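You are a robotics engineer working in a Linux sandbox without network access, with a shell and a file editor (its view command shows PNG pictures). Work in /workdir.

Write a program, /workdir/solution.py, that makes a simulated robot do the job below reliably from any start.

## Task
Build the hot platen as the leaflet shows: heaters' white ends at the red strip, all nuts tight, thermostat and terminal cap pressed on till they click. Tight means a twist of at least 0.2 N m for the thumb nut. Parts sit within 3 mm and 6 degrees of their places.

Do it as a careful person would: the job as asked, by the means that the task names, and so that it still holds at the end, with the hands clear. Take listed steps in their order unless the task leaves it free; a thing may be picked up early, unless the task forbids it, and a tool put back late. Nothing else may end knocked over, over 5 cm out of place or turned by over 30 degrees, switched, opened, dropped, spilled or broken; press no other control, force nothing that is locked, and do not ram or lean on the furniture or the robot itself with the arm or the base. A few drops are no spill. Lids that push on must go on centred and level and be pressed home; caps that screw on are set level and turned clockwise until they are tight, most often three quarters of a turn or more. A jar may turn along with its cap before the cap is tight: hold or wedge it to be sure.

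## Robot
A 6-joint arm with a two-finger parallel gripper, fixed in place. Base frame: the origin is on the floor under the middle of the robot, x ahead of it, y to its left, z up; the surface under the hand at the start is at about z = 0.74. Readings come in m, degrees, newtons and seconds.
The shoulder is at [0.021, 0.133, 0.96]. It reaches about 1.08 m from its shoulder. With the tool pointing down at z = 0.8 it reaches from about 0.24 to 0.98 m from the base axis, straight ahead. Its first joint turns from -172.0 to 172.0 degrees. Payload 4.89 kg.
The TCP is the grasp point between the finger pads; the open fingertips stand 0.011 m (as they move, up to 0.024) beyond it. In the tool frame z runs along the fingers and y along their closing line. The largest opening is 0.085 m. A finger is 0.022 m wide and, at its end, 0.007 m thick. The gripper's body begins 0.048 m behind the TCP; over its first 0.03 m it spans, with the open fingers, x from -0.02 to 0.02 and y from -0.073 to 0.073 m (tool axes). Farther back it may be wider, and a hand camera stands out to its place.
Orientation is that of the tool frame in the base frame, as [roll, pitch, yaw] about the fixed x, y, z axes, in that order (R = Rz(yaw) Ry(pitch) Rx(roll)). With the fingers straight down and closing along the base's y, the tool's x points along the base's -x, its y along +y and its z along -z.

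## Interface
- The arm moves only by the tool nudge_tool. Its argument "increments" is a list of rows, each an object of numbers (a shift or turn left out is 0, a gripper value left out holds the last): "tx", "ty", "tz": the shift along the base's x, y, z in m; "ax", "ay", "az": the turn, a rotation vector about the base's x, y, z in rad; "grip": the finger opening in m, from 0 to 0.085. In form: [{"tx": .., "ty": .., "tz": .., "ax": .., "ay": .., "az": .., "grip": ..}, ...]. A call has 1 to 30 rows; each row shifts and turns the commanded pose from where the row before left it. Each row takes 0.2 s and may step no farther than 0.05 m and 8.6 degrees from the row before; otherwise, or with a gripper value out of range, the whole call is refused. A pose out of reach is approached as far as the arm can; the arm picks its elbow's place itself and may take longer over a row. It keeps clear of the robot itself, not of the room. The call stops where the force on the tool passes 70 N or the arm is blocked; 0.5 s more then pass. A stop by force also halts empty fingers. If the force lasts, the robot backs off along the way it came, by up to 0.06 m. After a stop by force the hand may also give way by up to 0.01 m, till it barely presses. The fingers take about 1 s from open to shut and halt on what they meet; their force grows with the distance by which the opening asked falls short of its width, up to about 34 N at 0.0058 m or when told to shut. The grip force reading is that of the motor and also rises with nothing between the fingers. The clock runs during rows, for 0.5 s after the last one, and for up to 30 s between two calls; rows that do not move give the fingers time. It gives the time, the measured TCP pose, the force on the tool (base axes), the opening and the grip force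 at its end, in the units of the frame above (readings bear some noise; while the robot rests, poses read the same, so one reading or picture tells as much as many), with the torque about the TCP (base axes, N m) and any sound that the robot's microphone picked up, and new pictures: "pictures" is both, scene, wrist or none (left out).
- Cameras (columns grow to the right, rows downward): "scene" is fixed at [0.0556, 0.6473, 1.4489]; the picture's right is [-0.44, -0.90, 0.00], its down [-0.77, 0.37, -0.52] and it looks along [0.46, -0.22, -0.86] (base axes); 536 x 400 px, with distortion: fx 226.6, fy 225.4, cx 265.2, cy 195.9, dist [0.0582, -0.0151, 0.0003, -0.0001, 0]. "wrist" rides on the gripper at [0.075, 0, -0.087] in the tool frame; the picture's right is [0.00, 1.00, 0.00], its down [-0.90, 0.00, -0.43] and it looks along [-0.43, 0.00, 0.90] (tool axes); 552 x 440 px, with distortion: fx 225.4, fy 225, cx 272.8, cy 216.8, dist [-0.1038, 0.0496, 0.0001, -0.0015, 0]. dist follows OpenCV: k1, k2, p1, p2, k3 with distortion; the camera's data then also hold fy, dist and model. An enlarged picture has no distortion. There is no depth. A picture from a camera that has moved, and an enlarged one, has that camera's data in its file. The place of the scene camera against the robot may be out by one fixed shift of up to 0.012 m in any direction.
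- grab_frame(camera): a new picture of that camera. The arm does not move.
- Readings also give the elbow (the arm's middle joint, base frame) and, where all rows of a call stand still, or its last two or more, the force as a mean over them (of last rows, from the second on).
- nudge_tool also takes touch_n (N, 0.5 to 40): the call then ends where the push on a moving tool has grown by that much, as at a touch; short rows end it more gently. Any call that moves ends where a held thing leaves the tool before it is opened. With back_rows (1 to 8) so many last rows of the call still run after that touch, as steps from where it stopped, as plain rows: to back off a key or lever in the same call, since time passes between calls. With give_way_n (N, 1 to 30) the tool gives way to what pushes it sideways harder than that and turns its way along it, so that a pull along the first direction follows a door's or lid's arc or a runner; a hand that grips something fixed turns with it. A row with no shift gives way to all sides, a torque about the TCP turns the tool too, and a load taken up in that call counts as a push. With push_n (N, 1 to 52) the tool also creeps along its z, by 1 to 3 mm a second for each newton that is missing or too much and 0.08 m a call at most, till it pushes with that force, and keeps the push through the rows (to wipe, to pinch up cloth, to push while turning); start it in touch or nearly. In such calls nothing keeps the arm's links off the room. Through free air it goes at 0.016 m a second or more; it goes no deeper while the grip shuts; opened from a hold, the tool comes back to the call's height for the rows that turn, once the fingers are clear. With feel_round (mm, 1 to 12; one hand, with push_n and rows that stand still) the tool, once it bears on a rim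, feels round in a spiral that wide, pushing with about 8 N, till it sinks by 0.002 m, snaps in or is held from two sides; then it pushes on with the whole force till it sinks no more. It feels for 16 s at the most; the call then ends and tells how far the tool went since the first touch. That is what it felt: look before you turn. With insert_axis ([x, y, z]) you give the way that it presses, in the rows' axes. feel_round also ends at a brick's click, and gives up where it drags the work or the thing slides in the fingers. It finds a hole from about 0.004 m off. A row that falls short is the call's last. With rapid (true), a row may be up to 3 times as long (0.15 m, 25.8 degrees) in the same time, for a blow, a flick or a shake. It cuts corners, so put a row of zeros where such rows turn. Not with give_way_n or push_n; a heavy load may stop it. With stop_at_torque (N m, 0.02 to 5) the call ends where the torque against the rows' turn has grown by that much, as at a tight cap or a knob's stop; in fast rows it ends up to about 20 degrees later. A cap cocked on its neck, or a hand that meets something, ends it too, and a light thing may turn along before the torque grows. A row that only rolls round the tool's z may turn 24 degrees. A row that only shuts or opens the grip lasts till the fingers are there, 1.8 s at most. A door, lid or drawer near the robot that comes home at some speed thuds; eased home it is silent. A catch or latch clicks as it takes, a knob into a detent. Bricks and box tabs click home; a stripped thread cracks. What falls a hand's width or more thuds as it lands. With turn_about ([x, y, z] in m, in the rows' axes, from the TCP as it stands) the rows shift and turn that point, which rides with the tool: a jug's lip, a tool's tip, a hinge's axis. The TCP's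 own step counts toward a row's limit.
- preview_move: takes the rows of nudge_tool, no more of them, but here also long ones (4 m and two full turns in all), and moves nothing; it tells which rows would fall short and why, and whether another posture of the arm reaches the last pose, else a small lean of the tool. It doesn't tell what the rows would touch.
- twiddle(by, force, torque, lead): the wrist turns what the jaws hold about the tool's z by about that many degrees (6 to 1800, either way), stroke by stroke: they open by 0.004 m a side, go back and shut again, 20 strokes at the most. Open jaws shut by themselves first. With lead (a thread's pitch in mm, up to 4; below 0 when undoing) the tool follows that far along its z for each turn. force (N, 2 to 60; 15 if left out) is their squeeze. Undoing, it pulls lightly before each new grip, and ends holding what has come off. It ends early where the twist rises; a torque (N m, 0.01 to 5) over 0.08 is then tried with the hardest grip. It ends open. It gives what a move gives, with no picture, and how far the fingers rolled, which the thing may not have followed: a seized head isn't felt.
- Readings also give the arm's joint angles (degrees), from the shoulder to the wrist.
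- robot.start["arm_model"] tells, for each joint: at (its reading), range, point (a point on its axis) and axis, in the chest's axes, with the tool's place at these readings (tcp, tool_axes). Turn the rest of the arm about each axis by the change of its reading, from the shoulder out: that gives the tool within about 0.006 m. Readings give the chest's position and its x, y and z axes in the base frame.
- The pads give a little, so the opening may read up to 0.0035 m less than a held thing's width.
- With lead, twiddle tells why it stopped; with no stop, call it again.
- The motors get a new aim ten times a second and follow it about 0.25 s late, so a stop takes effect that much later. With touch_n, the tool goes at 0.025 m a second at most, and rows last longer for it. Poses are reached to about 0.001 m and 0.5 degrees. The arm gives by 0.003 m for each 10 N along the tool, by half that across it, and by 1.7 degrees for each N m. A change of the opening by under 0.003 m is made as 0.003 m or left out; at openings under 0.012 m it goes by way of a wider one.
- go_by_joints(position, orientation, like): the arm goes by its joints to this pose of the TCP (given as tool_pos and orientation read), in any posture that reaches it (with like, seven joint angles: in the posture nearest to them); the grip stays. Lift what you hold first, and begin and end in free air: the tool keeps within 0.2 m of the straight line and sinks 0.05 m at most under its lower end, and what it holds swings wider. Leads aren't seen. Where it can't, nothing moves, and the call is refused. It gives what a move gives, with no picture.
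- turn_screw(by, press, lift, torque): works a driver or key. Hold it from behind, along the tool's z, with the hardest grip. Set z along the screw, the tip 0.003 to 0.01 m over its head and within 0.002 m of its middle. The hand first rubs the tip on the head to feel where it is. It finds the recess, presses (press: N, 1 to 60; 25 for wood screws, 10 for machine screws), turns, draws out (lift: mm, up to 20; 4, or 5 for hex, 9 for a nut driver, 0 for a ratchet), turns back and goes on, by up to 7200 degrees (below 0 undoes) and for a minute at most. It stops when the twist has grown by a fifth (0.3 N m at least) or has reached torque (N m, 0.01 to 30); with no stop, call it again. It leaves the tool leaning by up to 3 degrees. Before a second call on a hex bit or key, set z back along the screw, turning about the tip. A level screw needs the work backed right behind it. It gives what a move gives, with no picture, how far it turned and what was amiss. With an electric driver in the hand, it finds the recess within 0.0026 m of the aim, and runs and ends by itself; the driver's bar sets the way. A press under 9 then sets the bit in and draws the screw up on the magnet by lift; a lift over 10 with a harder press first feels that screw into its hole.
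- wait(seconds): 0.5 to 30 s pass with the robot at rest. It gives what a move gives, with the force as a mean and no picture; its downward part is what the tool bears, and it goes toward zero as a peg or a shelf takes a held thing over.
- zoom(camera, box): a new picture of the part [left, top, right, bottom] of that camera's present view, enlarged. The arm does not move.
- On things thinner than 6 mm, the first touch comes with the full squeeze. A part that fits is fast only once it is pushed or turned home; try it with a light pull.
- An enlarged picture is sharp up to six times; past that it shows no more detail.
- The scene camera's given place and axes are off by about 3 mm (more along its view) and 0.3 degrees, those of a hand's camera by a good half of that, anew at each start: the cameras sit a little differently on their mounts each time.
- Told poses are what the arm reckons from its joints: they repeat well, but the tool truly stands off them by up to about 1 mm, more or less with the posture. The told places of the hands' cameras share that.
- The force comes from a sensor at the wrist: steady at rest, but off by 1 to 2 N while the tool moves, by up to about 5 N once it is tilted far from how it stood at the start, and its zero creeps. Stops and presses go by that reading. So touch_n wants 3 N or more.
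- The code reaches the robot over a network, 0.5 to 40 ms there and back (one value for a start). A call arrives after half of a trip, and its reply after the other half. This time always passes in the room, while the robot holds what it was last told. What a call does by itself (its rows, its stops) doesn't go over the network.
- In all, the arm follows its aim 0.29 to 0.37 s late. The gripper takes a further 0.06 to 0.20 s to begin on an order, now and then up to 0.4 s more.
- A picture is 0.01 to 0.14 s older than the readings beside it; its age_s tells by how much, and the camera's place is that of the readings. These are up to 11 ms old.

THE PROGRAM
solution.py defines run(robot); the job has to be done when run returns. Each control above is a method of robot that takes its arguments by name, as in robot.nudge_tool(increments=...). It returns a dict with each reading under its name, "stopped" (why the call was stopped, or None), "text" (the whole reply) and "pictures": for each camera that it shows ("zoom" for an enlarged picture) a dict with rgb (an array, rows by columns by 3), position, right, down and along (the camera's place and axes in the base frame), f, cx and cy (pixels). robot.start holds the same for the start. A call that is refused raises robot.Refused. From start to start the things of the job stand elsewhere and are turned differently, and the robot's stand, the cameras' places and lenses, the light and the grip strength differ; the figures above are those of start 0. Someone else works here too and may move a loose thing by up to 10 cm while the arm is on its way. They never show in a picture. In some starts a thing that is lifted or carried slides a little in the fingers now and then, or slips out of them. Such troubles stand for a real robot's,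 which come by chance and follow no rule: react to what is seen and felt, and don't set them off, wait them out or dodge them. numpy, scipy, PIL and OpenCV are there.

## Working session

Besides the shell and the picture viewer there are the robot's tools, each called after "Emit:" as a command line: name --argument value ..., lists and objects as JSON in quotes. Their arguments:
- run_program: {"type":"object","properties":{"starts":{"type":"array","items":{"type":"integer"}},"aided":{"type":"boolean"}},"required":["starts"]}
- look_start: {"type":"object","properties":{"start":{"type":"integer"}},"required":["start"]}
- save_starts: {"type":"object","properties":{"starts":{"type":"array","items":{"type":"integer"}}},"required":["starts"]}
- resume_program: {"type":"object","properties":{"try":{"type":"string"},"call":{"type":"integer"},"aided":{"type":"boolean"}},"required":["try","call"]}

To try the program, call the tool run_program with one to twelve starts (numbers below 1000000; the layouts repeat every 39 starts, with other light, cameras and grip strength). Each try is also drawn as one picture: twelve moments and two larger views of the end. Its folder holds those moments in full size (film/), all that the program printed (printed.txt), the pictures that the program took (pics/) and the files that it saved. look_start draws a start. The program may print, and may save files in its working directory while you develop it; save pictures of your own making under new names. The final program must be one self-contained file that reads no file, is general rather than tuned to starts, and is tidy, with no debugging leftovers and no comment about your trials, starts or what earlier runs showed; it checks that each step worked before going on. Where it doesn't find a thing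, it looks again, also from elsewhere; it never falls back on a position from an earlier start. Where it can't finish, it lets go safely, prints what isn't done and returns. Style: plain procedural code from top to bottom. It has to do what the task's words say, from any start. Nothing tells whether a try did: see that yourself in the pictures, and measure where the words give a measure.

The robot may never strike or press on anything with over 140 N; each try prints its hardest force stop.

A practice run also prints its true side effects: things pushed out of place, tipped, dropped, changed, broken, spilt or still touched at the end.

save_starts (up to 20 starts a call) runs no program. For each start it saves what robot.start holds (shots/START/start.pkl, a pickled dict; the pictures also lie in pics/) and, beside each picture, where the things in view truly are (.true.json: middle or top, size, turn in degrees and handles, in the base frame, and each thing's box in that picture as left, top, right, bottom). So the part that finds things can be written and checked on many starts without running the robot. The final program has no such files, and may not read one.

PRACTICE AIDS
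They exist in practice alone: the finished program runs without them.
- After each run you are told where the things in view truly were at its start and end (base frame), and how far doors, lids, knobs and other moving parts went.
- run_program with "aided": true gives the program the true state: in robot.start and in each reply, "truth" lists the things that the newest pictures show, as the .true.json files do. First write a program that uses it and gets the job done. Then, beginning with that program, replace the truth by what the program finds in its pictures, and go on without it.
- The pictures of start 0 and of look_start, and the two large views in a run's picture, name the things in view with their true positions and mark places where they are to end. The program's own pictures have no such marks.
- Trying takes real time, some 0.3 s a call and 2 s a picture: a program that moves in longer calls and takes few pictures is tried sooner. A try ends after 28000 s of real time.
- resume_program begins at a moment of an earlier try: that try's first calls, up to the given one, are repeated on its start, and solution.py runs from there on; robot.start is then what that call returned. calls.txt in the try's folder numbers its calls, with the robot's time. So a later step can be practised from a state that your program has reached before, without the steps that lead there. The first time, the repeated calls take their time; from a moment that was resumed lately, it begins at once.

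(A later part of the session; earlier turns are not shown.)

```bash
cd /workdir && cat src/c_*.py src/d_*.py src/e_*.py
```

```text
# ---------------------------------------------------------------- pictures and model fits

def camera_pose(view):
    return view["told"] @ twist(STATE["mount_error"])


def project(view, points, camera=None):
    local = carry(inverse(camera_pose(view) if camera is None else camera), points)
    return view["centre"] + view["f"] * local[..., :2] / np.maximum(local[..., 2:], 0.005)


def on_level(view, pixels, height):
    """Where the rays through these pixels meet the level plane at that height."""
    camera = camera_pose(view)
    flat = (np.asarray(pixels, float) - view["centre"]) / view["f"]
    rays = np.concatenate([flat, np.ones(flat.shape[:-1] + (1,))], -1) @ camera[:3, :3].T
    return camera[:3, 3] + rays * (height - camera[2, 3]) / np.minimum(rays[..., 2:], -0.05)


def pixels_per_metre(view, point):
    return view["f"] / max(carry(inverse(camera_pose(view)), point)[2], 0.02)


def sample(image, pixels):
    grid = np.asarray(pixels, np.float32).reshape(len(pixels), -1, 2)
    values = cv2.remap(image, grid, None, cv2.INTER_LINEAR, borderMode=cv2.BORDER_REPLICATE)
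    return values.reshape(np.shape(pixels)[:-1] + image.shape[2:])


def in_sight(view, pixels, heights=TABLE):
    """Which pixels lie in the picture and show what is at these heights, with nothing known in front of it."""
    height, width = view["roof"].shape
    u, v = np.round(pixels[..., 0]).astype(int), np.round(pixels[..., 1]).astype(int)
    inside = (u >= 1) & (u < width - 1) & (v >= 1) & (v < height - 1)
    return inside & (view["roof"][np.clip(v, 0, height - 1), np.clip(u, 0, width - 1)] < heights)


def hide_behind(view, solids):
    """The view with all that lies lower than these convex solids hidden where they show."""
    roof = view["roof"].copy()
    for solid in sorted(solids, key=lambda points: points[:, 2].max()):
        hull = cv2.convexHull(np.int32(project(view, solid) + 0.5))
        cv2.fillConvexPoly(roof, hull, solid[:, 2].max() - MM)
        cv2.polylines(roof, [hull], True, solid[:, 2].max() - MM, 3)
    return dict(view, roof=np.maximum(roof, view["roof"]))


def outline(view, place, points):
    """Evenly spread model points on the outline of a convex shape, with the outward normals in the picture."""
    flat = project(view, carry(place, points))
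    order = cv2.convexHull(flat.astype(np.float32), returnPoints=False)[:, 0]
    order = np.append(order, order[0])
    steps = np.diff(flat[order], axis=0)
    lengths = np.maximum(np.linalg.norm(steps, axis=1), 1e-6)
    run = np.append(0, np.cumsum(lengths))
    count = int(np.clip(run[-1] / 3, 12, 120))
    at = (np.arange(count) + 0.5) * run[-1] / count
    side = np.searchsorted(run, at) - 1
    share = ((at - run[side]) / lengths[side])[:, None]
    found = points[order[side]] * (1 - share) + points[order[side + 1]] * share
    normals = steps[side][:, ::-1] * [1, -1] / lengths[side, None]
    return found, normals


def log_colours(image):
    """Logs of red/green, blue/green and green."""
    logs = np.log(image + 8)
    return np.stack([logs[..., 0] - logs[..., 1], logs[..., 2] - logs[..., 1], logs[..., 1]], -1)


def edge_strength(profiles, colour):
    """How much each step along these outward profiles looks like leaving a shape of that colour."""
    def slope(values):
        return ndimage.gaussian_filter1d(values, 1.2, axis=1, order=1, mode="nearest")

    if colour is None:
        return np.linalg.norm(slope(profiles), axis=2)
    if len(colour) == 3:
        return -slope(profiles) @ np.array(colour, float)
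    unlike = np.linalg.norm(log_colours(profiles)[..., :2] - STATE["table_tint"] - colour, axis=2)
    return 60 * slope(np.minimum(unlike / np.linalg.norm(colour), 1.2)) + 0.2 * np.linalg.norm(slope(profiles), axis=2)


def find_edges(view, place, shape, reach):
    """Looks across a shape's outline, reach metres either way, for the edge that the shape should make."""
    points, normals = outline(view, place, shape["points"])
    pixels = project(view, carry(place, points))
    heights = carry(place, points)[:, 2]
    seen = in_sight(view, pixels, heights) & (points @ shape["beyond"][0] > shape["beyond"][1] * MM)
    points, normals, pixels, heights = points[seen], normals[seen], pixels[seen], heights[seen]
    if not len(points):
        return None
    scale = pixels_per_metre(view, carry(place, points.mean(0)))
    half = max(reach * scale, 2.0)
    step = max(half / 8, 0.5)
    offsets = np.arange(-np.ceil(half / step) - 3, np.ceil(half / step) + 4) * step
    across = pixels[:, None] + offsets[None, :, None] * normals[:, None]
    along = normals[:, None, ::-1] * [1, -1]
    profile = sum(sample(view["image"], across + k * along) for k in (-1, 0, 1)) / 3
    strength = edge_strength(profile, shape["colour"]) * max(3.0, 3.0 / step)
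    strength[~in_sight(view, across, heights[:, None])] = 0
    peak = (strength[:, 1:-1] >= strength[:, :-2]) & (strength[:, 1:-1] > strength[:, 2:])
    merit = np.where(peak, np.sqrt(np.maximum(strength[:, 1:-1], 0)), 0) * np.exp(-0.5 * (offsets[1:-1] / half) ** 2)
    best = np.argmax(merit, axis=1) + 1
    rows = np.arange(len(best))
    left, mid, right = strength[rows, best - 1], strength[rows, best], strength[rows, best + 1]
    fine = np.clip(0.5 * (left - right) / np.minimum(left - 2 * mid + right, -1e-6), -1, 1)
    targets = pixels + (offsets[best] + fine * step)[:, None] * normals
    weights = np.where(merit[rows, best - 1] > 0, np.clip((mid - 3) / 10, 0, 1), 0)
    return {"view": view, "points": points, "normals": normals, "targets": targets, "weights": weights, "scale": scale,
            "blur": shape["blur"] * scale}


def edge_errors(edges, place, mount_error):
    """How far each found edge lies from the model's, in pixels."""
    cameras = {id(e["view"]): e["view"]["told"] @ twist(mount_error) for e in edges}
    return np.concatenate([
        np.sum((project(e["view"], carry(place, e["points"]), cameras[id(e["view"])]) - e["targets"]) * e["normals"], 1)
        for e in edges])


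def fit(views, shapes, guess, freedom, reaches=(3, 1.5, 0.7, 0.5), calibrate=False):
    """Moves a model from a guessed pose onto the edges in the pictures.

    freedom gives the likely error of the guess in the model's axes (three shifts in mm, three turns in degrees),
    reaches the width of each round's search in mm. With calibrate, the camera's mount is fitted too.
    Returns the pose and the share of the outlines that the pictures bear out.
    """
    spread = np.maximum(np.r_[np.array(freedom[:3]) * MM, np.radians(freedom[3:])], 1e-7)
    state = np.zeros(6)
    if calibrate:
        spread = np.r_[spread, [3 * MM] * 3, np.radians([0.3] * 3)]
        state = np.r_[state, STATE["mount_error"]]
    shapes = [s for s in shapes if s["tilts"][0] <= tilt_of(guess) < s["tilts"][1]]
    score = 0.0
    for reach in reaches:
        place = guess @ twist(state)
        edges = [find_edges(view, place, shape, reach * MM) for view in views for shape in shapes]
        edges = [e for e in edges if e]
        if not edges:
            return guess, 0.0
        counts = [len(e["weights"]) for e in edges]
        weights = np.concatenate([e["weights"] for e in edges])
        scales = np.repeat([e["scale"] for e in edges], counts)
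        blurs = np.repeat(np.diag([e["blur"] for e in edges]), counts, axis=0)
        slack = np.maximum(0.35 * reach * MM * scales, 0.6)

        def errors_at(x):
            return edge_errors(edges, guess @ twist(x), x[6:] if calibrate else STATE["mount_error"])

        errors = errors_at(state)
        slopes = np.stack([(errors_at(state + 1e-5 * axis) - errors) / 1e-5 for axis in np.eye(len(state))], 1)
        slopes = np.hstack([slopes, blurs])
        unknowns, priors = np.r_[state, np.zeros(len(edges))], np.r_[spread, np.ones(len(edges))] ** -2
        for _ in range(4):
            trust = weights / (1 + (errors / slack) ** 2) ** 2 / (2 * slack) ** 2
            normal = slopes.T @ (slopes * trust[:, None]) + np.diag(priors)
            unknowns = unknowns - np.linalg.solve(normal, slopes.T @ (trust * errors) + unknowns * priors)
            state = unknowns[:len(spread)]
            errors = errors_at(state) + blurs @ unknowns[len(spread):]
        if calibrate:
            STATE["mount_error"] = state[6:].copy()
        score = np.sum(weights * (np.abs(errors) < np.maximum(0.4 * MM * scales, 0.9))) / max(len(weights), 30)
    return guess @ twist(state), score


def told_pose(picture):
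    axes = np.stack([picture["right"], picture["down"], picture["along"]], 1)
    return pose(picture["position"], Rotation.from_matrix(axes).as_matrix())


def make_view(picture):
    return {"told": told_pose(picture), "f": picture["f"], "centre": np.array([picture["cx"], picture["cy"]]),
            "image": picture["rgb"].astype(np.float32), "roof": np.zeros(picture["rgb"].shape[:2], np.float32)}


def make_wrist_view(picture, opening):
    """A view that also holds the tool's pose and knows where the hand is in the way."""
    view = make_view(picture)
    view["tool"] = view["told"] @ inverse(STATE["mount"])
    for piece in hand_pieces(opening):
        cv2.fillConvexPoly(view["roof"], cv2.convexHull(np.int32(project(view, carry(view["tool"], piece)))), np.inf)
    return view
# ---------------------------------------------------------------- spotting parts

CELL = 0.002


def bluest_colour(view):
    colours = log_colours(cv2.blur(view["image"], (5, 5)))[view["roof"] == 0]
    blue = colours[:, 1] - colours[:, 0]
    return np.median(colours[(blue > np.percentile(blue, 75)) & (colours[:, 2] > np.log(60))], axis=0)


def top_view(view, point, half=0.2, level=0.008):
    """The picture laid on a plane that high over the table round a point, in colours against the table's."""
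    steps = np.arange(-half, half, CELL)
    spots = np.stack(np.meshgrid(point[0] + steps, point[1] + steps, [TABLE + level]), -1)[:, :, 0]
    pixels = project(view, spots)
    smooth = cv2.GaussianBlur(view["image"], (0, 0), 0.4 * CELL * pixels_per_metre(view, point))
    colours = log_colours(sample(smooth, pixels))
    tint = colours[..., :2] - STATE["table_tint"]
    seen = in_sight(view, pixels)
    bare = seen & (np.linalg.norm(tint, axis=2) < 0.09)
    shade = colours[..., 2] - np.median(colours[..., 2][bare if bare.sum() > 200 else ...])
    return {"view": view, "middle": point, "spots": spots, "tint": tint, "shade": shade, "seen": seen,
            "bare": bare & (shade > -0.6)}


def likeness(tints, tint, tolerance):
    return np.clip(2.5 - 2 * np.linalg.norm(tints - tint, axis=-1) / tolerance, 0, 1)


def stencil(half_length, half_width, angle, gap, band):
    """An even weight over the cells that lie between gap and gap + band outside a patch (mm, degrees)."""
    size = int((half_length + half_width / 3 + gap + band) * MM / CELL) + 1
    x, y = np.meshgrid(*[np.arange(-size, size + 1) * CELL / MM] * 2)
    along, across = np.abs(np.tensordot(spin("z", -angle)[:2, :2], [x, y], 1))
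    outside = np.maximum(along - half_length, across - half_width)
    if half_length == half_width:
        outside = np.hypot(x, y) - half_width
    cells = ((outside > gap) & (outside <= gap + band)).astype(np.float32)
    return cells / cells.sum()


def patches(top, kind):
    """Places in a top view whose colour and size are a part's, the best first: (strength, spot, heading)."""
    tint, tolerance, _, size = PATCHES[kind]
    matching = (likeness(top["tint"], tint, tolerance) * top["seen"]).astype(np.float32)
    if kind == "cap":
        matching *= np.clip(-4 * top["shade"] - 1.6, 0, 1)
    angles = [0] if size[0] == size[1] else np.arange(0, 180, 4)
    answers = []
    for angle in angles:
        inside = cv2.filter2D(matching, -1, stencil(*size, angle, -20, 20), borderType=cv2.BORDER_CONSTANT)
        around = cv2.filter2D(matching, -1, stencil(*size, angle, 5, 7), borderType=cv2.BORDER_CONSTANT)
        answers.append(inside - 1.5 * around)
    best, turns = np.max(answers, axis=0), np.argmax(answers, axis=0)
    found = []
    while best.max() > 0.3 and len(found) < 6:
        cell = np.unravel_index(np.argmax(best), best.shape)
        spot, angle = top["spots"][cell], angles[turns[cell]]
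        local = np.abs((top["spots"] - spot) @ spin("z", angle)) / MM
        near = (local[..., 0] < size[0] + 6) & (local[..., 1] < size[1] + 6)
        if len(angles) == 1:
            spot = np.average(top["spots"][near], axis=0, weights=matching[near])
        found.append((best[cell], spot, angle))
        best[near] = 0
    return found


def bare_share(top, spot, kind):
    """How much of a spot's surroundings is bare table; next to none round a drawing on the leaflet."""
    distance = np.linalg.norm(top["spots"] - spot, axis=2)
    inner, outer = (0.02, 0.04) if kind in ROUND else (0.04, 0.13)
    around = (distance > inner) & (distance < outer) & top["seen"]
    return np.sum(top["bare"] & around) / max(around.sum(), 1)


def cover_heading(view, knob):
    """The heading of the cover's x, told by its brass terminal and the yellow sign opposite."""
    smooth = cv2.blur(view["image"], (3, 3))
    support = 0
    for tint, radii, depth in ((BRASS, (49, 55, 61), -6), (YELLOW, (-42, -50, -58), -16)):
        pixels = project(view, np.stack([ring(radius, depth) for radius in radii]) + knob)
        tints = log_colours(sample(smooth, pixels))[..., :2] - STATE["table_tint"]
        support += np.sum(likeness(tints, tint, 0.22) * in_sight(view, pixels), axis=0)
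    return heading(ring(1, 0)[np.argmax(ndimage.gaussian_filter1d(support, 1, mode="wrap"))]) - 90


def covered_by(top, kind, place):
    """The cells of a top view in which a part shows."""
    cells = np.zeros(top["seen"].shape, np.uint8)
    corner = top["spots"][0, 0]
    shadow = on_level(top["view"], project(top["view"], carry(place, points_of(kind))), corner[2])
    cv2.fillConvexPoly(cells, cv2.convexHull(np.int32((shadow - corner)[:, :2] / CELL + 0.5)), 1)
    return top["seen"] & ndimage.binary_dilation(cells, iterations=2)


def lowest(kind, place):
    return carry(place, points_of(kind))[:, 2].min() - TABLE


def white_end(views, place):
    """How much brighter a heater is at the end that should be white than anywhere along the rest of it."""
    lengths = np.arange(-60, 62, 3)
    spots = np.stack([cuboid((x,), range(-4, 5, 2), (2,)) for x in lengths])
    steps = []
    for view in views:
        pixels = project(view, carry(place, spots))
        levels = log_colours(sample(view["image"], pixels))[..., 2].mean(1)
        white, steel = (levels[in_sight(view, pixels).all(1) & part] for part in (lengths > 50, lengths < 43))
        if len(white) > 1 and len(steel) > 8:
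            steps.append(np.median(white) - np.percentile(steel, 90))
    return np.clip(np.mean(steps or [0.25]), -0.3, 0.45)


def marks_score(views, kind, place):
    """About zero if a part is that way round, and about -0.3 if the marks on its ends do not show."""
    if kind == "heater":
        return white_end(views, place) - 0.3
    if kind not in MARKS:
        return 0
    spots, tint, tolerance = MARKS[kind][int(tilt_of(place) > STANDING[1])]
    shown = [(view, project(view, carry(place, spots))) for view in views]
    tints = np.vstack([log_colours(sample(view["image"], pixels))[in_sight(view, pixels), :2] for view, pixels in shown])
    return 0.3 * (np.mean(likeness(tints - STATE["table_tint"], tint, tolerance)) - 1) if len(tints) else -0.1


def identify(views, kind, middle, angle):
    """Tries the ways in which a part can rest with its patch at middle. Returns the best pose and its score."""
    if kind == "cover":
        angle = cover_heading(views[0], middle)
    turns = [spin("z", angle)]
    if kind in ("base", "heater"):
        turns += [spin("z", angle + more) for more in (180, -2.5, 2.5, 177.5, 182.5)]
    elif kind in LONG:
        turns.append(spin("xz", [90, angle]))
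    elif kind in ROUND:
        turns += [spin("yz", [90, lie]) for lie in range(0, 180 if kind == "spacer" else 360, 20)]
        turns += [spin("x", 180)] * (kind != "spacer")
    reaches = {"cover": (12, 8, 5), "base": (9, 6), "block": (6,), "bar": (5,)}.get(kind, ()) + (4, 2.5, 1.5, 0.7)
    best = None, 0.0
    for number, turn in enumerate(turns):
        guess = pose(middle - turn @ patch_middle(kind), turn)
        lying = kind in ROUND and abs(turn[2, 2]) < 0.5
        freedom = (4, 4, 4, 15 if lying else 1, 6 if lying or kind == "heater" else 1, 0 if kind in ROUND else 4)
        place, score = fit(views, SHAPES[kind], guess, freedom, reaches)
        score += marks_score(views, kind, place) - 0.1 * (turn[2, 2] < 0.5)
        if score > best[1] and (len(views) == 1 or lowest(kind, place) > -4 * MM):
            best = place, score
        if best[1] > 0.8 and number == (kind in ("base", "heater")):
            break
    return best
```

```bash
cd /workdir && cat src/f_*.py src/g_*.py
```

```text
# ---------------------------------------------------------------- the arm and the hand's camera

def take_in(reply):
    """Keeps the readings of a reply and hands it on."""
    STATE["tool"] = pose(reply["tool_pos"], spin("xyz", reply["orientation"]))
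    STATE["opening"], STATE["lift"] = reply["gripper_width"], reply["force"][2]
    STATE["clicked"] |= any(sound in str(reply.get("heard")) for sound in ("snap", "click"))
    return reply


def call(name, **arguments):
    """Runs a control that ends where it likes. Returns why it stopped."""
    reply = take_in(getattr(STATE["robot"], name)(**arguments))
    STATE["aim"] = STATE["tool"]
    return reply["stopped"] or ""


def radius_of(point):
    return np.linalg.norm((point - STATE["shoulder"])[:2])


def bearing_of(point):
    return heading(point - STATE["shoulder"])


def wrist_for(position, down):
    """For a TCP and its z: the way from the first wrist joint to the second, that joint's height, the spare reach."""
    wrist = position - 0.242 * down - STATE["shoulder"]
    plane = spin("z", heading(wrist) - np.degrees(np.arcsin(min(0.1333 / np.linalg.norm(wrist[:2]), 1))))
    outward = unit(np.cross(down, plane[:, 1]))
    first = wrist - 0.0997 * outward
    return outward, first[2] + STATE["shoulder"][2], 0.817 - np.linalg.norm((first @ plane)[[0, 2]])


def last_joint(tool):
    outward = wrist_for(tool[:3, 3], tool[:3, 2])[0]
    return np.degrees(np.arctan2(np.cross(tool[:3, 0], outward) @ tool[:3, 2], -outward @ tool[:3, 0]))


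def with_last_joint(position, down, degrees):
    outward = wrist_for(position, down)[0]
    x = np.sin(np.radians(degrees)) * np.cross(outward, down) - np.cos(np.radians(degrees)) * outward
    return pose(position, np.stack([x, np.cross(down, x), down], 1))


def within_reach(tool):
    _, height, spare = wrist_for(tool[:3, 3], tool[:3, 2])
    return spare > 0.009 and height > TABLE + 0.11 and abs(last_joint(tool)) < 166


def drawn_in(tool):
    """The pose itself, or drawn towards the robot till the arm reaches it."""
    while wrist_for(tool[:3, 3], tool[:3, 2])[2] < 0.004 and radius_of(tool[:3, 3]) > 0.5:
        tool = shifted(tool, -0.003 * towards(bearing_of(tool[:3, 3])))
    return tool


def route(start, end):
    """The goals that lead to end without winding the last joint past its stop."""
    first, last = last_joint(start), last_joint(end)
    count = int(abs(last - first) // 60) + 1
    between = [(start * (1 - share) + end * share, first + (last - first) * share)
               for share in np.arange(1, count) / count]
    return [drawn_in(with_last_joint(mix[:3, 3], unit(mix[:3, 2]), joint)) for mix, joint in between] + [end]


def difference(start, end):
    """The shift and the turn, in the base's axes, that lead from one pose to another."""
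    return np.r_[end[:3, 3] - start[:3, 3], Rotation.from_matrix(end[:3, :3] @ start[:3, :3].T).as_rotvec()]


def alike(a, b, distance, degrees):
    change = np.abs(difference(a, b))
    return change[:3].max() < distance and np.degrees(change[3:].max()) < degrees


def changed(tool, change):
    return pose(tool[:3, 3] + change[:3], twist(change)[:3, :3] @ tool[:3, :3])


def rows_between(start, end, step):
    change = difference(start, end)
    count = int(max(np.linalg.norm(change[:3]) / step, np.degrees(np.linalg.norm(change[3:])) / 8.4)) + 1
    return [dict(zip(("tx", "ty", "tz", "ax", "ay", "az"), map(float, change / count))) for _ in range(count)]


def move(*goals, step=0.045, grip=None, **options):
    """Goes through the goals in straight lines. Returns why it stopped early, or an empty text."""
    rows, start = [], STATE["aim"]
    for goal in goals:
        for end in route(start, goal):
            rows += rows_between(start, end, step)
            start = end
    if grip is not None:
        rows[min(3, len(rows) - 1)]["grip"] = float(grip)
    rows += [{}] * (0 if options else 2)
    for first in range(0, len(rows), 30):
        stopped = call("nudge_tool", increments=rows[first:first + 30], **options)
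        if stopped:
            return stopped
    miss = difference(goals[-1], STATE["tool"])
    if np.linalg.norm(miss[:3]) > 4 * MM:
        return "fell short"
    STATE["aim"] = changed(goals[-1], 0.3 * miss)
    return ""


def rise(height, **options):
    return move(drawn_in(shifted(STATE["aim"], height * UP)), step=0.02, **options)


def travel(goal, grip=None):
    """Goes to a goal by a height at which the hand and what it holds clear the platen, and warily down from there."""
    ends = STATE["aim"], goal
    hanging = np.vstack([STATE["load"], cuboid((-11, 11), (-50, 50), (25,))])
    height = TABLE + (0.092 if free_seats("cover") else 0.108) - min(np.min(hanging @ end[2, :3]) for end in ends)
    goals = [drawn_in(shifted(end, max(height - end[2, 3], 0) * UP)) for end in ends]
    if goal[2, 3] > height - 0.008:
        return move(*goals, drawn_in(goal), grip=grip)
    return move(*goals, grip=grip) or move(drawn_in(goal), step=0.005, touch_n=12) or move(drawn_in(goal))


def settle(goal, points):
    """Corrects the arm's small misses till these points of the tool stand where the goal wants them."""
    for _ in range(4):
        if np.abs(carry(goal, points) - carry(STATE["tool"], points))[:, :2].max() < 0.3 * MM:
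            return
        aim = changed(STATE["aim"], 0.6 * difference(STATE["tool"], goal))
        if move(shifted(aim, 0.003 * UP), aim):
            return


def push(newtons, **options):
    """Pushes straight down with that force, and eases off again."""
    resting = STATE["lift"]
    call("nudge_tool", increments=[{}] * (3 if newtons < 10 else 6), push_n=newtons, insert_axis=[0, 0, -1], **options)
    for _ in range(4):
        if STATE["lift"] - resting < 2.5:
            return
        call("nudge_tool", increments=[{"tz": 0.4 * MM * (STATE["lift"] - resting)}])


def set_grip(opening):
    take_in(STATE["robot"].nudge_tool(increments=[{"grip": float(opening)}]))


def tool_turn(yaw, lean=0):
    """Fingers down with the camera looking towards yaw; lean tips the fingers that way."""
    return spin("yz", [-lean, yaw]) @ np.diag([-1.0, 1.0, -1.0])


def lens_pixels(points):
    """Where points show in the wrist camera's whole picture."""
    lens = STATE["lens"]
    local = carry(inverse(STATE["tool"] @ STATE["mount"] @ twist(STATE["mount_error"])), points)
    flat = np.clip(local[:, :2] / np.maximum(local[:, 2:], 0.005), -1.5, 1.5)
    squared = np.sum(flat ** 2, 1, keepdims=True)
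    bent = flat * (1 + lens["dist"][0] * squared + lens["dist"][1] * squared ** 2)
    return bent * lens["f"] + [lens["cx"], lens["cy"]]


def look(points, margin):
    """A picture by the wrist camera, enlarged to these points and a margin round them."""
    size = np.array(STATE["lens"]["rgb"].shape[1::-1], float)
    corners = (np.reshape(points, (-1, 1, 3)) + cuboid(*[(-1, 1)] * 3) / MM * margin).reshape(-1, 3)
    pixels = np.clip(lens_pixels(corners), 0, size)
    span = size * np.clip(np.max(np.ptp(pixels, axis=0) / size), 1 / 6, 1)
    low = np.clip((pixels.min(0) + pixels.max(0) - span) / 2, 0, size - span)
    reply = STATE["robot"].zoom(camera="wrist", box=[int(round(edge)) for edge in (*low, *(low + span))])
    view = make_wrist_view(reply["pictures"]["zoom"], STATE["opening"])
    STATE["tool"] = view["tool"]
    return view


# ---------------------------------------------------------------- looking for the base and the parts

def table_bearings(picture):
    """The bearings between which the fixed camera sees the blue table within reach."""
    view = make_view(picture)
    colours = log_colours(cv2.GaussianBlur(view["image"], (0, 0), 1.5))
    spots = on_level(view, np.stack(np.meshgrid(*map(np.arange, colours.shape[1::-1])), -1), TABLE) - STATE["shoulder"]
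    radius = np.hypot(spots[..., 0], spots[..., 1])
    blue = colours[..., 1] - colours[..., 0]
    table = ndimage.binary_opening((radius > 0.5) & (radius < 1.1) & (blue > np.median(blue) + 0.15))
    if not table.any():
        return bearing_of(STATE["tool"][:3, 3]) + np.array([-50, 50])
    labels = ndimage.label(table)[0]
    sizes = np.bincount(labels.ravel(), table.ravel())
    tint = np.median(colours[labels == np.argmax(sizes)], axis=0)[:2]
    table &= (sizes[labels] > 0.15 * sizes.max()) & (np.linalg.norm(colours[..., :2] - tint, axis=2) < 0.07)
    return np.percentile(heading(spots[table].T), [1, 99])


def stand_over(point, height=0.31, aside=0, across=None):
    """Puts the camera that high over a point, short of the leaflet, and aside (across that heading, if given)."""
    bearing = bearing_of(point)
    yaw = bearing + (90 if last_joint(STATE["tool"]) < 0 else -90)
    way = towards(yaw if across is None else across + 90)
    way *= -np.sign(way @ (towards(yaw) + towards(bearing)))
    eye = STATE["shoulder"] + min(radius_of(point), 0.78) * towards(bearing) + aside * way
    eye[2] = TABLE + height
    tip = np.clip(np.degrees(np.arctan2(radius_of(point) - radius_of(eye), height)) - 25, 0, 35)
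    turn = spin("zyz", [-bearing, -tip, bearing]) @ tool_turn(yaw, -10)
    travel(pose(eye - turn @ STATE["mount"][:3, 3], turn), grip=None if len(STATE["load"]) else 0.085)


def overview(point):
    stand_over(point)
    return look(carry(pose(point, spin("z", bearing_of(point))), cuboid((-190, 190), (-160, 160), (0,))), 0)


def survey(radii, spare):
    """Takes pictures of the whole table, along arcs of these radii that end spare degrees beyond its ends."""
    low, high = STATE["bearings"] + [-spare, spare]
    bearings = np.linspace(low, high, int((high - low) / 14) + 2)
    points, views = [], []
    for radius in radii:
        if abs(bearing_of(STATE["tool"][:3, 3]) - bearings[0]) > abs(high - low) / 2:
            bearings = bearings[::-1]
        for bearing in bearings:
            points.append(STATE["shoulder"] * [1, 1, 0] + radius * towards(bearing) + TABLE * UP)
            views.append(overview(points[-1]))
    STATE.setdefault("table_tint", np.median([bluest_colour(view)[:2] for view in views], axis=0))
    STATE["survey"] = [top_view(view, point, 0.26) for view, point in zip(views, points)]


def on_base(seat):
    return pose(np.array(seat[:3]) * MM, spin("z", seat[3]))


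def seat_pose(seat):
    return STATE["base"] @ on_base(seat)


def free_seats(kind):
    return [seat for seat in SEATS[kind] if (kind, seat) not in STATE["placed"]]


def over_platen(points):
    local = np.abs(carry(inverse(STATE["base"]), points))
    return (local[..., 0] < 0.095) & (local[..., 1] < 0.085)


def patch_point(top, spot, kind):
    """Follows the ray to a patch in a top view till it meets the platen or the table."""
    view = top["view"]
    pixel = project(view, spot)
    lift = max(patch_middle(kind)[2], 0.012)
    if kind != "base":
        ground = ground_round(spot)
        for height in np.arange(0.1, 0, -0.002):
            point = on_level(view, pixel, TABLE + height + (lift if kind == "cover" else 0.008))
            if heights_at(ground, point[None])[0, 0] >= height:
                return point
    return on_level(view, pixel, TABLE + lift)


def built_in(kind, top, spot):
    """Whether a patch belongs to the base or to a part that is already in its seat."""
    if kind == "base":
        return False
    own = [carry(seat_pose(seat), patch_middle(other)) for other, seat in STATE["placed"] if other == kind]
    if kind == "nut":
        own.append(carry(STATE["base"], np.array((*TERMINAL, 77)) * MM))
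    view = top["view"]
    return any(apart(on_level(view, project(view, spot), point[2]), point) < 0.01 for point in own)


def sightings(tops, kind):
    """The loose parts of a kind in these top views, the likeliest first: (middle, heading)."""
    marks = [(*patch, top) for top in tops for patch in patches(top, kind)]
    found = []
    for _, spot, angle, top in sorted(marks, key=lambda mark: -mark[0])[:24]:
        middle = patch_point(top, spot, kind)
        if among(middle, STATE["rejected"] + [other for _, other, _ in found]) or built_in(kind, top, spot):
            continue
        if bare_share(top, spot, kind) > 0.2 or (kind != "base" and over_platen(middle)):
            score = identify([top["view"]], kind, middle, angle)[1]
            if score > 0.4:
                found.append((score, middle, angle))
    return [sighting[1:] for sighting in sorted(found, key=lambda sighting: -sighting[0])]


def crossing(rays):
    """The point nearest to some lines, each given by two points."""
    across = [np.eye(3) - np.outer(unit(b - a), unit(b - a)) for a, b in rays]
    return np.linalg.solve(sum(across), sum(m @ a for m, (a, _) in zip(across, rays)))


def laid_flat(kind, place):
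    """Takes the small errors out of the measured pose of a thing that stands on the table."""
    if kind == "heater" or tilt_of(place) > 8 or abs(place[2, 3] - TABLE) > 3 * MM:
        return place
    return pose([*place[:2, 3], TABLE], spin("z", heading(place[:3, 0])))


def inspect(kind, point):
    """Looks for a part at and round a point, and measures it from two sides. Returns its pose and the top views."""
    for last in (False, True):
        wide = top_view(overview(point), point)
        seen = sorted(sightings([wide], kind), key=lambda sighting: apart(sighting[0], point))
        if last or not seen or apart(seen[0][0], point) < 0.04:
            break
        point = seen[0][0]
    STATE["leads"] += [middle for middle, _ in seen[1:] if not among(middle, STATE["leads"])]
    for middle, angle in seen[:2]:
        stand_over(middle, 0.225, 0.08, angle if kind in LONG else None)
        ends = [middle + side * PATCHES[kind][3][0] * MM * towards(angle) for side in (-1, 1)]
        close = top_view(look(ends, {"base": 0.14, "cover": 0.11}.get(kind, 0.035)), point)
        eyes = [camera_pose(top["view"])[:3, 3] for top in (wide, close)]
        guesses = [crossing([(eyes[0], middle), (eyes[1], spot)]) for _, spot, _ in patches(close, kind)]
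        guesses = sorted((g for g in guesses if np.linalg.norm(g - middle) < 0.03),
                         key=lambda g: np.linalg.norm(g - middle))
        views = [wide["view"], close["view"]]
        place, score = max((identify(views, kind, guess, angle) for guess in guesses[:1] + [middle]),
                           key=lambda result: result[1])
        if score > 0.52 and fit(views[1:], SHAPES[kind], place, np.zeros(6), (0.7,))[1] > 0.35:
            return laid_flat(kind, place), [wide, close]
        STATE["rejected"].append(middle)
    return None


def list_leads(kind):
    """Starts afresh with the places where the last survey shows parts of a kind."""
    STATE["rejected"] = []
    STATE["leads"] = [middle for middle, _ in sightings(STATE["survey"], kind)]


def search(kind):
    """Finds a loose part: where it was last seen, else on the platen, else by looking over the table again."""
    for radii, spare in (((0.6, 0.92), -3), ((0.48, 0.75, 1.0), 10), (None, None)):
        if kind != "base":
            STATE["leads"].append(STATE["base"][:3, 3])
        for _ in range(12):
            found = STATE["leads"] and inspect(kind, STATE["leads"].pop(0))
            if found:
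                return found
        if radii:
            survey(radii, spare)
            list_leads(kind)
    return None


def calibrate():
    """Looks at the base from four sides, and fits its pose together with the camera's mount."""
    middle = carry(STATE["base"], [0, 0, 0.03])
    views = []
    for yaw, lean in ((90, 0), (0, -20), (0, 20), (-90, 0))[::1 if last_joint(STATE["tool"]) < 0 else -1]:
        turn = tool_turn(bearing_of(middle) + yaw, lean)
        sight = turn @ STATE["mount"][:3, :3] @ spin("x", 10)[:, 2]
        travel(pose(middle - 0.25 * sight - turn @ STATE["mount"][:3, 3], turn))
        views.append(look(carry(STATE["base"], points_of("base")), 0.008))
    reaches = (7, 5, 3, 2, 1, 0.7, 0.5)
    STATE["base"], score = fit(views, SHAPES["base"], STATE["base"], (5, 5, 1.5, 0, 0, 3), reaches, calibrate=True)
    return score > 0.45


def find_base():
    for _ in range(3):
        STATE["mount_error"] = np.zeros(6)
        list_leads("base")
        found = search("base")
        if not found:
            return False
        STATE["base"] = pose([*found[0][:2, 3], TABLE], spin("z", heading(found[0][:3, 0])))
        if calibrate():
            return True
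    return False


def platen_shapes():
    """The outlines by which the platen shows as it is now."""
    marks = ("thermostat", "sensor") if free_seats("cover") else ("cover",)
    shapes = [dict(s, points=carry(on_base(seat), s["points"]))
              for kind, seat in STATE["placed"] if kind in marks for s in SHAPES[kind]]
    return shapes + SHAPES["base"] * len(free_seats("cover"))


def fit_platen(view, guess):
    """Fits the platen from a guess that may be a little or some way off. Returns its pose and the score."""
    solids = [carry(guess @ on_base(seat), points_of(kind))
              for kind, seat in STATE["placed"] if kind in ("bar", "block", "spacer", "nut")]
    view = hide_behind(view, solids + [carry(view["tool"], STATE["load"])] * (len(STATE["load"]) > 0))
    best = guess, 0.0
    for freedom, reaches in (((1, 1, 0, 0, 0, 0.5), (1.5, 1)), ((4, 4, 0, 0, 0, 2), (4, 2.5, 1.5)),
                             ((10, 10, 0, 0, 0, 6), (14, 10, 6, 4, 2, 1))):
        if best[1] < 0.75:
            result = fit([view], platen_shapes(), guess, freedom, reaches + (0.7, 0.5))
            best = max(best, result, key=lambda fitted: fitted[1])
    return best


def track_base():
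    """Measures the platen afresh from where the hand is, since it slides easily. Tells whether it was there."""
    view = look(carry(STATE["base"], np.vstack([s["points"] for s in platen_shapes()])), 0.004)
    place, score = fit_platen(view, STATE["base"])
    if score > 0.45:
        STATE["base"] = place
    return score > 0.45


def recover_base():
    """Finds the platen again wherever it has been moved, by the big part that lies on top or by its red strip."""
    big = [(kind, seat) for kind, seat in STATE["placed"] if kind in ("bar", "block", "cover")]
    kind, last = ([("base", (0, 0, 0, 0))] + big)[-1]
    before = STATE["base"]
    stand_over(before[:3, 3])
    view = look(before[:3, 3], 0.25)
    level = last[2] * MM + patch_middle(kind)[2]
    guesses = [before]
    for _, spot, angle in patches(top_view(view, before[:3, 3], 0.26, level), kind):
        place = identify([view], kind, spot, angle)[0]
        for seat, turn in product(SEATS.get(kind, [last]), (0, 180) if place is not None else ()):
            guess = place @ pose(turn=spin("z", turn)) @ inverse(on_base(seat))
            if angle_between(guess[:3, 0], before[:3, 0]) < 70:
                guesses.append(pose([*guess[:2, 3], before[2, 3]], spin("z", heading(guess[:3, 0]))))
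    place, score = max((fit_platen(view, guess) for guess in guesses), key=lambda result: result[1])
    if score > 0.45:
        STATE["base"] = place
    return score > 0.45
```

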